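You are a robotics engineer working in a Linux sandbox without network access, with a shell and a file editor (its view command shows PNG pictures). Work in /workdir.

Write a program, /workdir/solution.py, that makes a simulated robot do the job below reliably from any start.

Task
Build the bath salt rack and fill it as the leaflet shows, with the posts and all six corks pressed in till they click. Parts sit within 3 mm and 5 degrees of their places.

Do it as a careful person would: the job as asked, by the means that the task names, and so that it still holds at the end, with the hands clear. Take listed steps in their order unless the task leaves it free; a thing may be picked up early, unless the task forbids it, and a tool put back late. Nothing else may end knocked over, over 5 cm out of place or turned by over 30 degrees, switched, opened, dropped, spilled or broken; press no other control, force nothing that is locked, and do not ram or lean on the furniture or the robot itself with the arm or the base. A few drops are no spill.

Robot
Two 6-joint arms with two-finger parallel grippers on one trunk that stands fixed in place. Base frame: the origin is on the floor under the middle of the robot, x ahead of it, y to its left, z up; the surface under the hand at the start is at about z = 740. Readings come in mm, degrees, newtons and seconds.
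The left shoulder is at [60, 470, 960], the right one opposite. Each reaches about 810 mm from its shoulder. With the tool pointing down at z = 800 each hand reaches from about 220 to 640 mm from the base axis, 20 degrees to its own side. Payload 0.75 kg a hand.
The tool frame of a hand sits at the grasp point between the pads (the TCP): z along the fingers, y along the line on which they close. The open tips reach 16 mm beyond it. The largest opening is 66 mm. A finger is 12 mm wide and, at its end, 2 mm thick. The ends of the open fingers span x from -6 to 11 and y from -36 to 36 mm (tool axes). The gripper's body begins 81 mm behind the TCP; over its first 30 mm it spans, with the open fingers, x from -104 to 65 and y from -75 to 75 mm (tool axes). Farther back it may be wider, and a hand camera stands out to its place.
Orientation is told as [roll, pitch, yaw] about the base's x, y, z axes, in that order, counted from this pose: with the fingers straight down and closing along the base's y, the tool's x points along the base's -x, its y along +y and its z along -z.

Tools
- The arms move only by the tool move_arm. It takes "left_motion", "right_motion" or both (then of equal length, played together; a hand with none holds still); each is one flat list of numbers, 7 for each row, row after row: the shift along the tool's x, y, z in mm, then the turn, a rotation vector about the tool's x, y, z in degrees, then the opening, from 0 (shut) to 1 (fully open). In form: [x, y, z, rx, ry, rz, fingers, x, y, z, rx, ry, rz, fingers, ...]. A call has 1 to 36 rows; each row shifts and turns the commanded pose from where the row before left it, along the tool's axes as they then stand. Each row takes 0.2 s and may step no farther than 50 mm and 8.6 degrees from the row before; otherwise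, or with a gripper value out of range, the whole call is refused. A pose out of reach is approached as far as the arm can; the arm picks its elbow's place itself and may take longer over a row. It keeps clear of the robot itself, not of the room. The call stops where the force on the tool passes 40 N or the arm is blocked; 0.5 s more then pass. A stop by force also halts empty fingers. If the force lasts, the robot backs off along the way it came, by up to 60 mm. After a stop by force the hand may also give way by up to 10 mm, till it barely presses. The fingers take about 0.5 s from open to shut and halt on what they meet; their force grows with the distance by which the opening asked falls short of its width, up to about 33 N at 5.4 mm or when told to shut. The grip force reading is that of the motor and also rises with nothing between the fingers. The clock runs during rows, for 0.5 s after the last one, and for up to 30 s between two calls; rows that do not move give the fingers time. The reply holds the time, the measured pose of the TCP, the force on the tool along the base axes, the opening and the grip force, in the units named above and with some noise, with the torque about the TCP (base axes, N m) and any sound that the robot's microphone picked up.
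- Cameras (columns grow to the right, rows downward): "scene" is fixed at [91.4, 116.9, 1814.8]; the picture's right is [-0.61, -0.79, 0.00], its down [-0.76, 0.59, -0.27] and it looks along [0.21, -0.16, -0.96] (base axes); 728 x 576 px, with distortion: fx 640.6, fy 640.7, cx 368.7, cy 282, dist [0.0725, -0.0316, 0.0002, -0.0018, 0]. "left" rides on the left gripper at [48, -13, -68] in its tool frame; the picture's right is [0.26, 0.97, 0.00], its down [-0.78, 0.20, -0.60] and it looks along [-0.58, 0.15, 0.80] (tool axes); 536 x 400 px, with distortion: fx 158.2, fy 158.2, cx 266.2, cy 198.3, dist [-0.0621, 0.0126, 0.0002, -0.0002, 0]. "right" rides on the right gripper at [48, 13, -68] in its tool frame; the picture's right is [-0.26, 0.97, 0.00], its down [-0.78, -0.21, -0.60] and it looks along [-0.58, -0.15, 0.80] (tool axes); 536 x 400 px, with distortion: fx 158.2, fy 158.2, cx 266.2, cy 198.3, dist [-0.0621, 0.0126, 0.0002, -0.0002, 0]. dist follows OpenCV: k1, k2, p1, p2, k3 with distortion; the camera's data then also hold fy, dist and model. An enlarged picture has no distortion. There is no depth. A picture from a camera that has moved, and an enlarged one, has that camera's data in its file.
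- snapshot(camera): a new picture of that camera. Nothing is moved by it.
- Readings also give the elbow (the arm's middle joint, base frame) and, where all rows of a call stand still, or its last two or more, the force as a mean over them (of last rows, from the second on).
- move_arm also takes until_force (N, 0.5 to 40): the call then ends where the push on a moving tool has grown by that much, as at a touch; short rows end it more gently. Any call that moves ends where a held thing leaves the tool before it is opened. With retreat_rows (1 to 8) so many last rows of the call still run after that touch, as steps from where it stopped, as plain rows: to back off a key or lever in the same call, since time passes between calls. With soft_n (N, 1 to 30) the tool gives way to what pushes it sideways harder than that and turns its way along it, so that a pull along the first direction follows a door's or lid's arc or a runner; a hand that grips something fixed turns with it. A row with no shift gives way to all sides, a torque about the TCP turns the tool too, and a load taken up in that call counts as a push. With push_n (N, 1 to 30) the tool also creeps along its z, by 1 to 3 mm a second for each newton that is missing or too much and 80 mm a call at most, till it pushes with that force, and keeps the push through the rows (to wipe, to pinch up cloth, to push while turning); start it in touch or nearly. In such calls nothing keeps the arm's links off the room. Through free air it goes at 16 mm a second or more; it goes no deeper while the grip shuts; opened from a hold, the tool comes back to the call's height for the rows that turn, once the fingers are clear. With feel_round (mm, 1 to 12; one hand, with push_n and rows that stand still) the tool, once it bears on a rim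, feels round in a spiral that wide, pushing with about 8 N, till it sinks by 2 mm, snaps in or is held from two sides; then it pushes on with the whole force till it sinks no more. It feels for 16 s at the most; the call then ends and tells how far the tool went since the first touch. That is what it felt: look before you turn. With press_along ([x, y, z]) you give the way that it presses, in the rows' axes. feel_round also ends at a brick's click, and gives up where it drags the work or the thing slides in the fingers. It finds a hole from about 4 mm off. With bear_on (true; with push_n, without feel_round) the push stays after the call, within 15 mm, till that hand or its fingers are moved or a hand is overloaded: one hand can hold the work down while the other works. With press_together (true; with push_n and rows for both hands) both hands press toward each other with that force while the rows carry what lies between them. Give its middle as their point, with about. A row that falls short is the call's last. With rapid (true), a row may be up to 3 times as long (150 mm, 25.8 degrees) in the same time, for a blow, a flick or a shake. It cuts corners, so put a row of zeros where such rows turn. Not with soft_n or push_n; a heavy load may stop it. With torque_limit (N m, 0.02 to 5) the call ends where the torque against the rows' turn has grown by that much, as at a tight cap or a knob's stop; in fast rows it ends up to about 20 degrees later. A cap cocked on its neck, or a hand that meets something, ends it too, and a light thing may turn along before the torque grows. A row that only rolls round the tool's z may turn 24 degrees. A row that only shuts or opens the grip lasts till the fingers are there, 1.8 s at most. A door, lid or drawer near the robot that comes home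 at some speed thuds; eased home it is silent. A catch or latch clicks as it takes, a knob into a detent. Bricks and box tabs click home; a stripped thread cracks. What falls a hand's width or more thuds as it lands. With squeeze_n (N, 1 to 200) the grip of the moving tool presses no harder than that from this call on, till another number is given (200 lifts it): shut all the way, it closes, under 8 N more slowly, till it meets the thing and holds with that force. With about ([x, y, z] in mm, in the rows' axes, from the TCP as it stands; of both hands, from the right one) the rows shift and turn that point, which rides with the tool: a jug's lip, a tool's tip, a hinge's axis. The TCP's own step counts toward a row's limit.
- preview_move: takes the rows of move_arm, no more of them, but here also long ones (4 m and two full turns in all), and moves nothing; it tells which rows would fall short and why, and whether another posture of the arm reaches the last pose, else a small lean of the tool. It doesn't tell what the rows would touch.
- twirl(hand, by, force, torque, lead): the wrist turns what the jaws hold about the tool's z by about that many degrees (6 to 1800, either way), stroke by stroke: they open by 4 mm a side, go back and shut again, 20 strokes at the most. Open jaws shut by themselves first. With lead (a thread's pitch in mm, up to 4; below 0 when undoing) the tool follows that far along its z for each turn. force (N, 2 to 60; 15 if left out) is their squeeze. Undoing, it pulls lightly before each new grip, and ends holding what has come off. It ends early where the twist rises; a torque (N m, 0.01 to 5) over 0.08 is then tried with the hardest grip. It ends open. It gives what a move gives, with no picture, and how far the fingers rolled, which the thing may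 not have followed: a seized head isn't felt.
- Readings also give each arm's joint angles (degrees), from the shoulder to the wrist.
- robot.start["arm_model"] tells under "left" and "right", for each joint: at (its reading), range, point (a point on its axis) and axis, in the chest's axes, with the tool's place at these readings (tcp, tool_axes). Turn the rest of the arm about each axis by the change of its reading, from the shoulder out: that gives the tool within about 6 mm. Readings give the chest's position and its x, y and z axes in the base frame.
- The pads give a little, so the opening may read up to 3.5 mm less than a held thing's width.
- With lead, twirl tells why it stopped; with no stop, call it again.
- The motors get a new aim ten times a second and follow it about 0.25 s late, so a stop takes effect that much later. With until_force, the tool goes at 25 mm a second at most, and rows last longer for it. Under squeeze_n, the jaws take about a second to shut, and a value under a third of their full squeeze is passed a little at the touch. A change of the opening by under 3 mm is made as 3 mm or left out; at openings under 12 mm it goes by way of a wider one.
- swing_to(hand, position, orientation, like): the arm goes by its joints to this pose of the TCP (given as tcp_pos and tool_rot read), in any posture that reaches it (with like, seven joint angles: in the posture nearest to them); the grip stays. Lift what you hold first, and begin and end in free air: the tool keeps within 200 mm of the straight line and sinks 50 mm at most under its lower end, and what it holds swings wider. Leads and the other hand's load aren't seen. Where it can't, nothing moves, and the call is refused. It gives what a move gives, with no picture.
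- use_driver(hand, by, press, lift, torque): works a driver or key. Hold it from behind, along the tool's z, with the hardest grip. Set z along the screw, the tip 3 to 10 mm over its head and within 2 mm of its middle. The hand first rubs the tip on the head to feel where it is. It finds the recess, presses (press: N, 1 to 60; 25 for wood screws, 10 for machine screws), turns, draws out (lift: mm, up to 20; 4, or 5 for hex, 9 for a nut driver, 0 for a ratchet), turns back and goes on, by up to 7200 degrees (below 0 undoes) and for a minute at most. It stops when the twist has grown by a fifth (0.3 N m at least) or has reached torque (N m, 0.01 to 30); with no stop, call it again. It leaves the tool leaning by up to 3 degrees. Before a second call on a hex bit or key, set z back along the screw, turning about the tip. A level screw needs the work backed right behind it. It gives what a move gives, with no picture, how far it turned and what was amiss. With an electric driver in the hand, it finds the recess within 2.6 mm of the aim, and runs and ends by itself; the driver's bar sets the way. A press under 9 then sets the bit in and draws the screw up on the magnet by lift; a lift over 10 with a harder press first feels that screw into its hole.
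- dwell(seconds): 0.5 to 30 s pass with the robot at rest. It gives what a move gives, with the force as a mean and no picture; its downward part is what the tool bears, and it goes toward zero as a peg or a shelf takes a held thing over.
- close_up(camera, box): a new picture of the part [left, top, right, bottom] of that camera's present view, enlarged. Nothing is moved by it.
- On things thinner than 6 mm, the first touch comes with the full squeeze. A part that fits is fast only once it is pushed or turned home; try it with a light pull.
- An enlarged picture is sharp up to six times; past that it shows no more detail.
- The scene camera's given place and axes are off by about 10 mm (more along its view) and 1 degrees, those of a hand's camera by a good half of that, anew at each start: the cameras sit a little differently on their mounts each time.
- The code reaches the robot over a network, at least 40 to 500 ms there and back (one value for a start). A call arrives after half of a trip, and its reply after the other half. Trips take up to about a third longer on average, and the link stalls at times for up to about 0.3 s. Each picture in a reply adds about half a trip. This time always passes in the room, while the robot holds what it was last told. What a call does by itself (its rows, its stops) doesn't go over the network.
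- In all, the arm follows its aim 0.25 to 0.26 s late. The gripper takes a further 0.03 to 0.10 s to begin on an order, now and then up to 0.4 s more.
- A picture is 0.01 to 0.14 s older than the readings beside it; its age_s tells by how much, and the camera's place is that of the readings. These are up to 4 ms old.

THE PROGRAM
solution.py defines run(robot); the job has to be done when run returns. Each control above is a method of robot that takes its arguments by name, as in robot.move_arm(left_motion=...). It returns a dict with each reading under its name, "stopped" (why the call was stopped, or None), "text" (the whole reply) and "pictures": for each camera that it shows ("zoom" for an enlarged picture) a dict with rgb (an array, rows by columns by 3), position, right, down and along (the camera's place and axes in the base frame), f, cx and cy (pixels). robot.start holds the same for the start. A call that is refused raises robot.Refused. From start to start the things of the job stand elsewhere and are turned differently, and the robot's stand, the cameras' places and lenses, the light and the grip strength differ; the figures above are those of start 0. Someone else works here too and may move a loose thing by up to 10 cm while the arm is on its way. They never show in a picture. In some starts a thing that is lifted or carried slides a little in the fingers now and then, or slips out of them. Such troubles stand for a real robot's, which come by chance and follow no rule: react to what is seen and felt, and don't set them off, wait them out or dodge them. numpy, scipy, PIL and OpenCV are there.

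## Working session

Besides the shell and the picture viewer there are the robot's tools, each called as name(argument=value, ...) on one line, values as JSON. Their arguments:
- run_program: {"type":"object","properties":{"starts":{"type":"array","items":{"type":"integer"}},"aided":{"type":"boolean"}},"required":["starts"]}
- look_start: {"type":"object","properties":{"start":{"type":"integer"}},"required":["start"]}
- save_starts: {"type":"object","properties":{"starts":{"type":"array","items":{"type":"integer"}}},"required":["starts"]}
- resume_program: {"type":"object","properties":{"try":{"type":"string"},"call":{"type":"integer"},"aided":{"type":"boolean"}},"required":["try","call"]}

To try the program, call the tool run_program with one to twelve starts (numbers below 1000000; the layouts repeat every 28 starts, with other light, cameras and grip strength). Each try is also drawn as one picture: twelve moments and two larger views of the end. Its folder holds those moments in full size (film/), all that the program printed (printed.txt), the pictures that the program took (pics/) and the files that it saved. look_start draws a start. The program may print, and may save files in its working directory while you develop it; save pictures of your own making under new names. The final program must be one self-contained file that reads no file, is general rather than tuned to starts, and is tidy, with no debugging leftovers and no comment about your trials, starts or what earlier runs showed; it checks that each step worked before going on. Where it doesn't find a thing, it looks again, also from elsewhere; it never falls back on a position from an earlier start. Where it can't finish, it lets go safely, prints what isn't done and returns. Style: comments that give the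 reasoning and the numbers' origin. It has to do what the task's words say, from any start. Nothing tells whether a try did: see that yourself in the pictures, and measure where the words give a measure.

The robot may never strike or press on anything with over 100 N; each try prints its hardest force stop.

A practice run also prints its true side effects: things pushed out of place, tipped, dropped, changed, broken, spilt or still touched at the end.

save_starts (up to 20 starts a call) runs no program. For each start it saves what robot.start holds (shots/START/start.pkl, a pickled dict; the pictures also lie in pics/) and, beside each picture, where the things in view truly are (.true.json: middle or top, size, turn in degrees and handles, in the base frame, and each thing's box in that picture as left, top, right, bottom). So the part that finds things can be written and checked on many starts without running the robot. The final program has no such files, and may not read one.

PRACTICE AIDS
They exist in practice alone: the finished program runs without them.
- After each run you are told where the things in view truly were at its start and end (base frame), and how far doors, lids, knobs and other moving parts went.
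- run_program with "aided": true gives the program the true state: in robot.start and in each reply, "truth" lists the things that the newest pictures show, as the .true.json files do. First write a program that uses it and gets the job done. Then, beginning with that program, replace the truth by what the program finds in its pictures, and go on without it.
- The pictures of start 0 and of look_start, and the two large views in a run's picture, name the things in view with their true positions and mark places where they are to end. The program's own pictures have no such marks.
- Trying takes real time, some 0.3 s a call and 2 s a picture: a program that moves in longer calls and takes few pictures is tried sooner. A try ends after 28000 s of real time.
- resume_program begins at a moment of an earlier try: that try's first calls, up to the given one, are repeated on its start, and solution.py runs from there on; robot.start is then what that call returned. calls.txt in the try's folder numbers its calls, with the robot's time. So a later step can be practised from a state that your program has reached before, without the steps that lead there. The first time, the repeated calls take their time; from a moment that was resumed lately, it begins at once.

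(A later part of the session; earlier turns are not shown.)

```bash
cd /workdir && md5sum solution.py dev/solution_053.py runs/053_start227/solution.py; head -5 runs/053_start227/calls.txt | cut -c1-200; echo ...; grep -i -E "stop|left the tool|thud|refus" runs/053_*/calls.txt | cut -c1-220 | head; echo "--- for comparison, 052/236:"; grep -i -E "stop|left the tool|thud" runs/052_start236/calls.txt | cut -c1-220 | head -3; echo; cat runs/053_*/printed.txt | sort | uniq -c | cut -c1-160 | head; ls runs/053_start227/film
```

```text
78d8df55d9dd2f928af1f375bb3cce03  solution.py
78d8df55d9dd2f928af1f375bb3cce03  dev/solution_053.py
78d8df55d9dd2f928af1f375bb3cce03  runs/053_start227/solution.py
1 3.7 s move_arm
2 7.0 s move_arm
3 9.4 s move_arm
4 9.6 s snapshot
5 9.9 s close_up
...
--- for comparison, 052/236:

     12 The rack is built and filled.
00_0s.png
01_41s.png
02_68s.png
03_118s.png
04_180s.png
05_266s.png
06_339s.png
07_473s.png
08_657s.png
09_859s.png
10_955s.png
11_1067s.png
```

View /workdir/runs/053_start227/film.png

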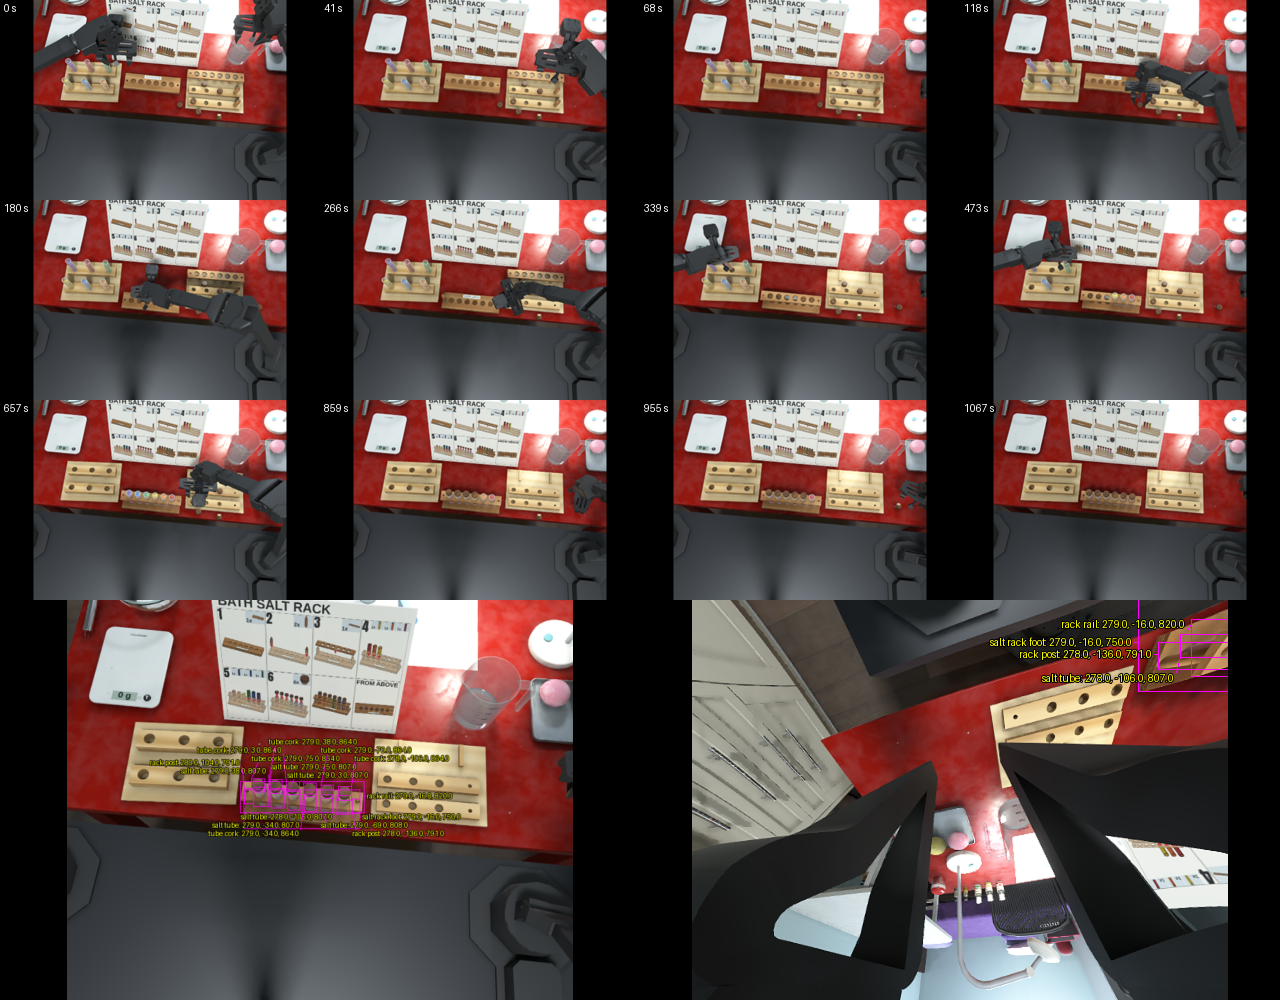

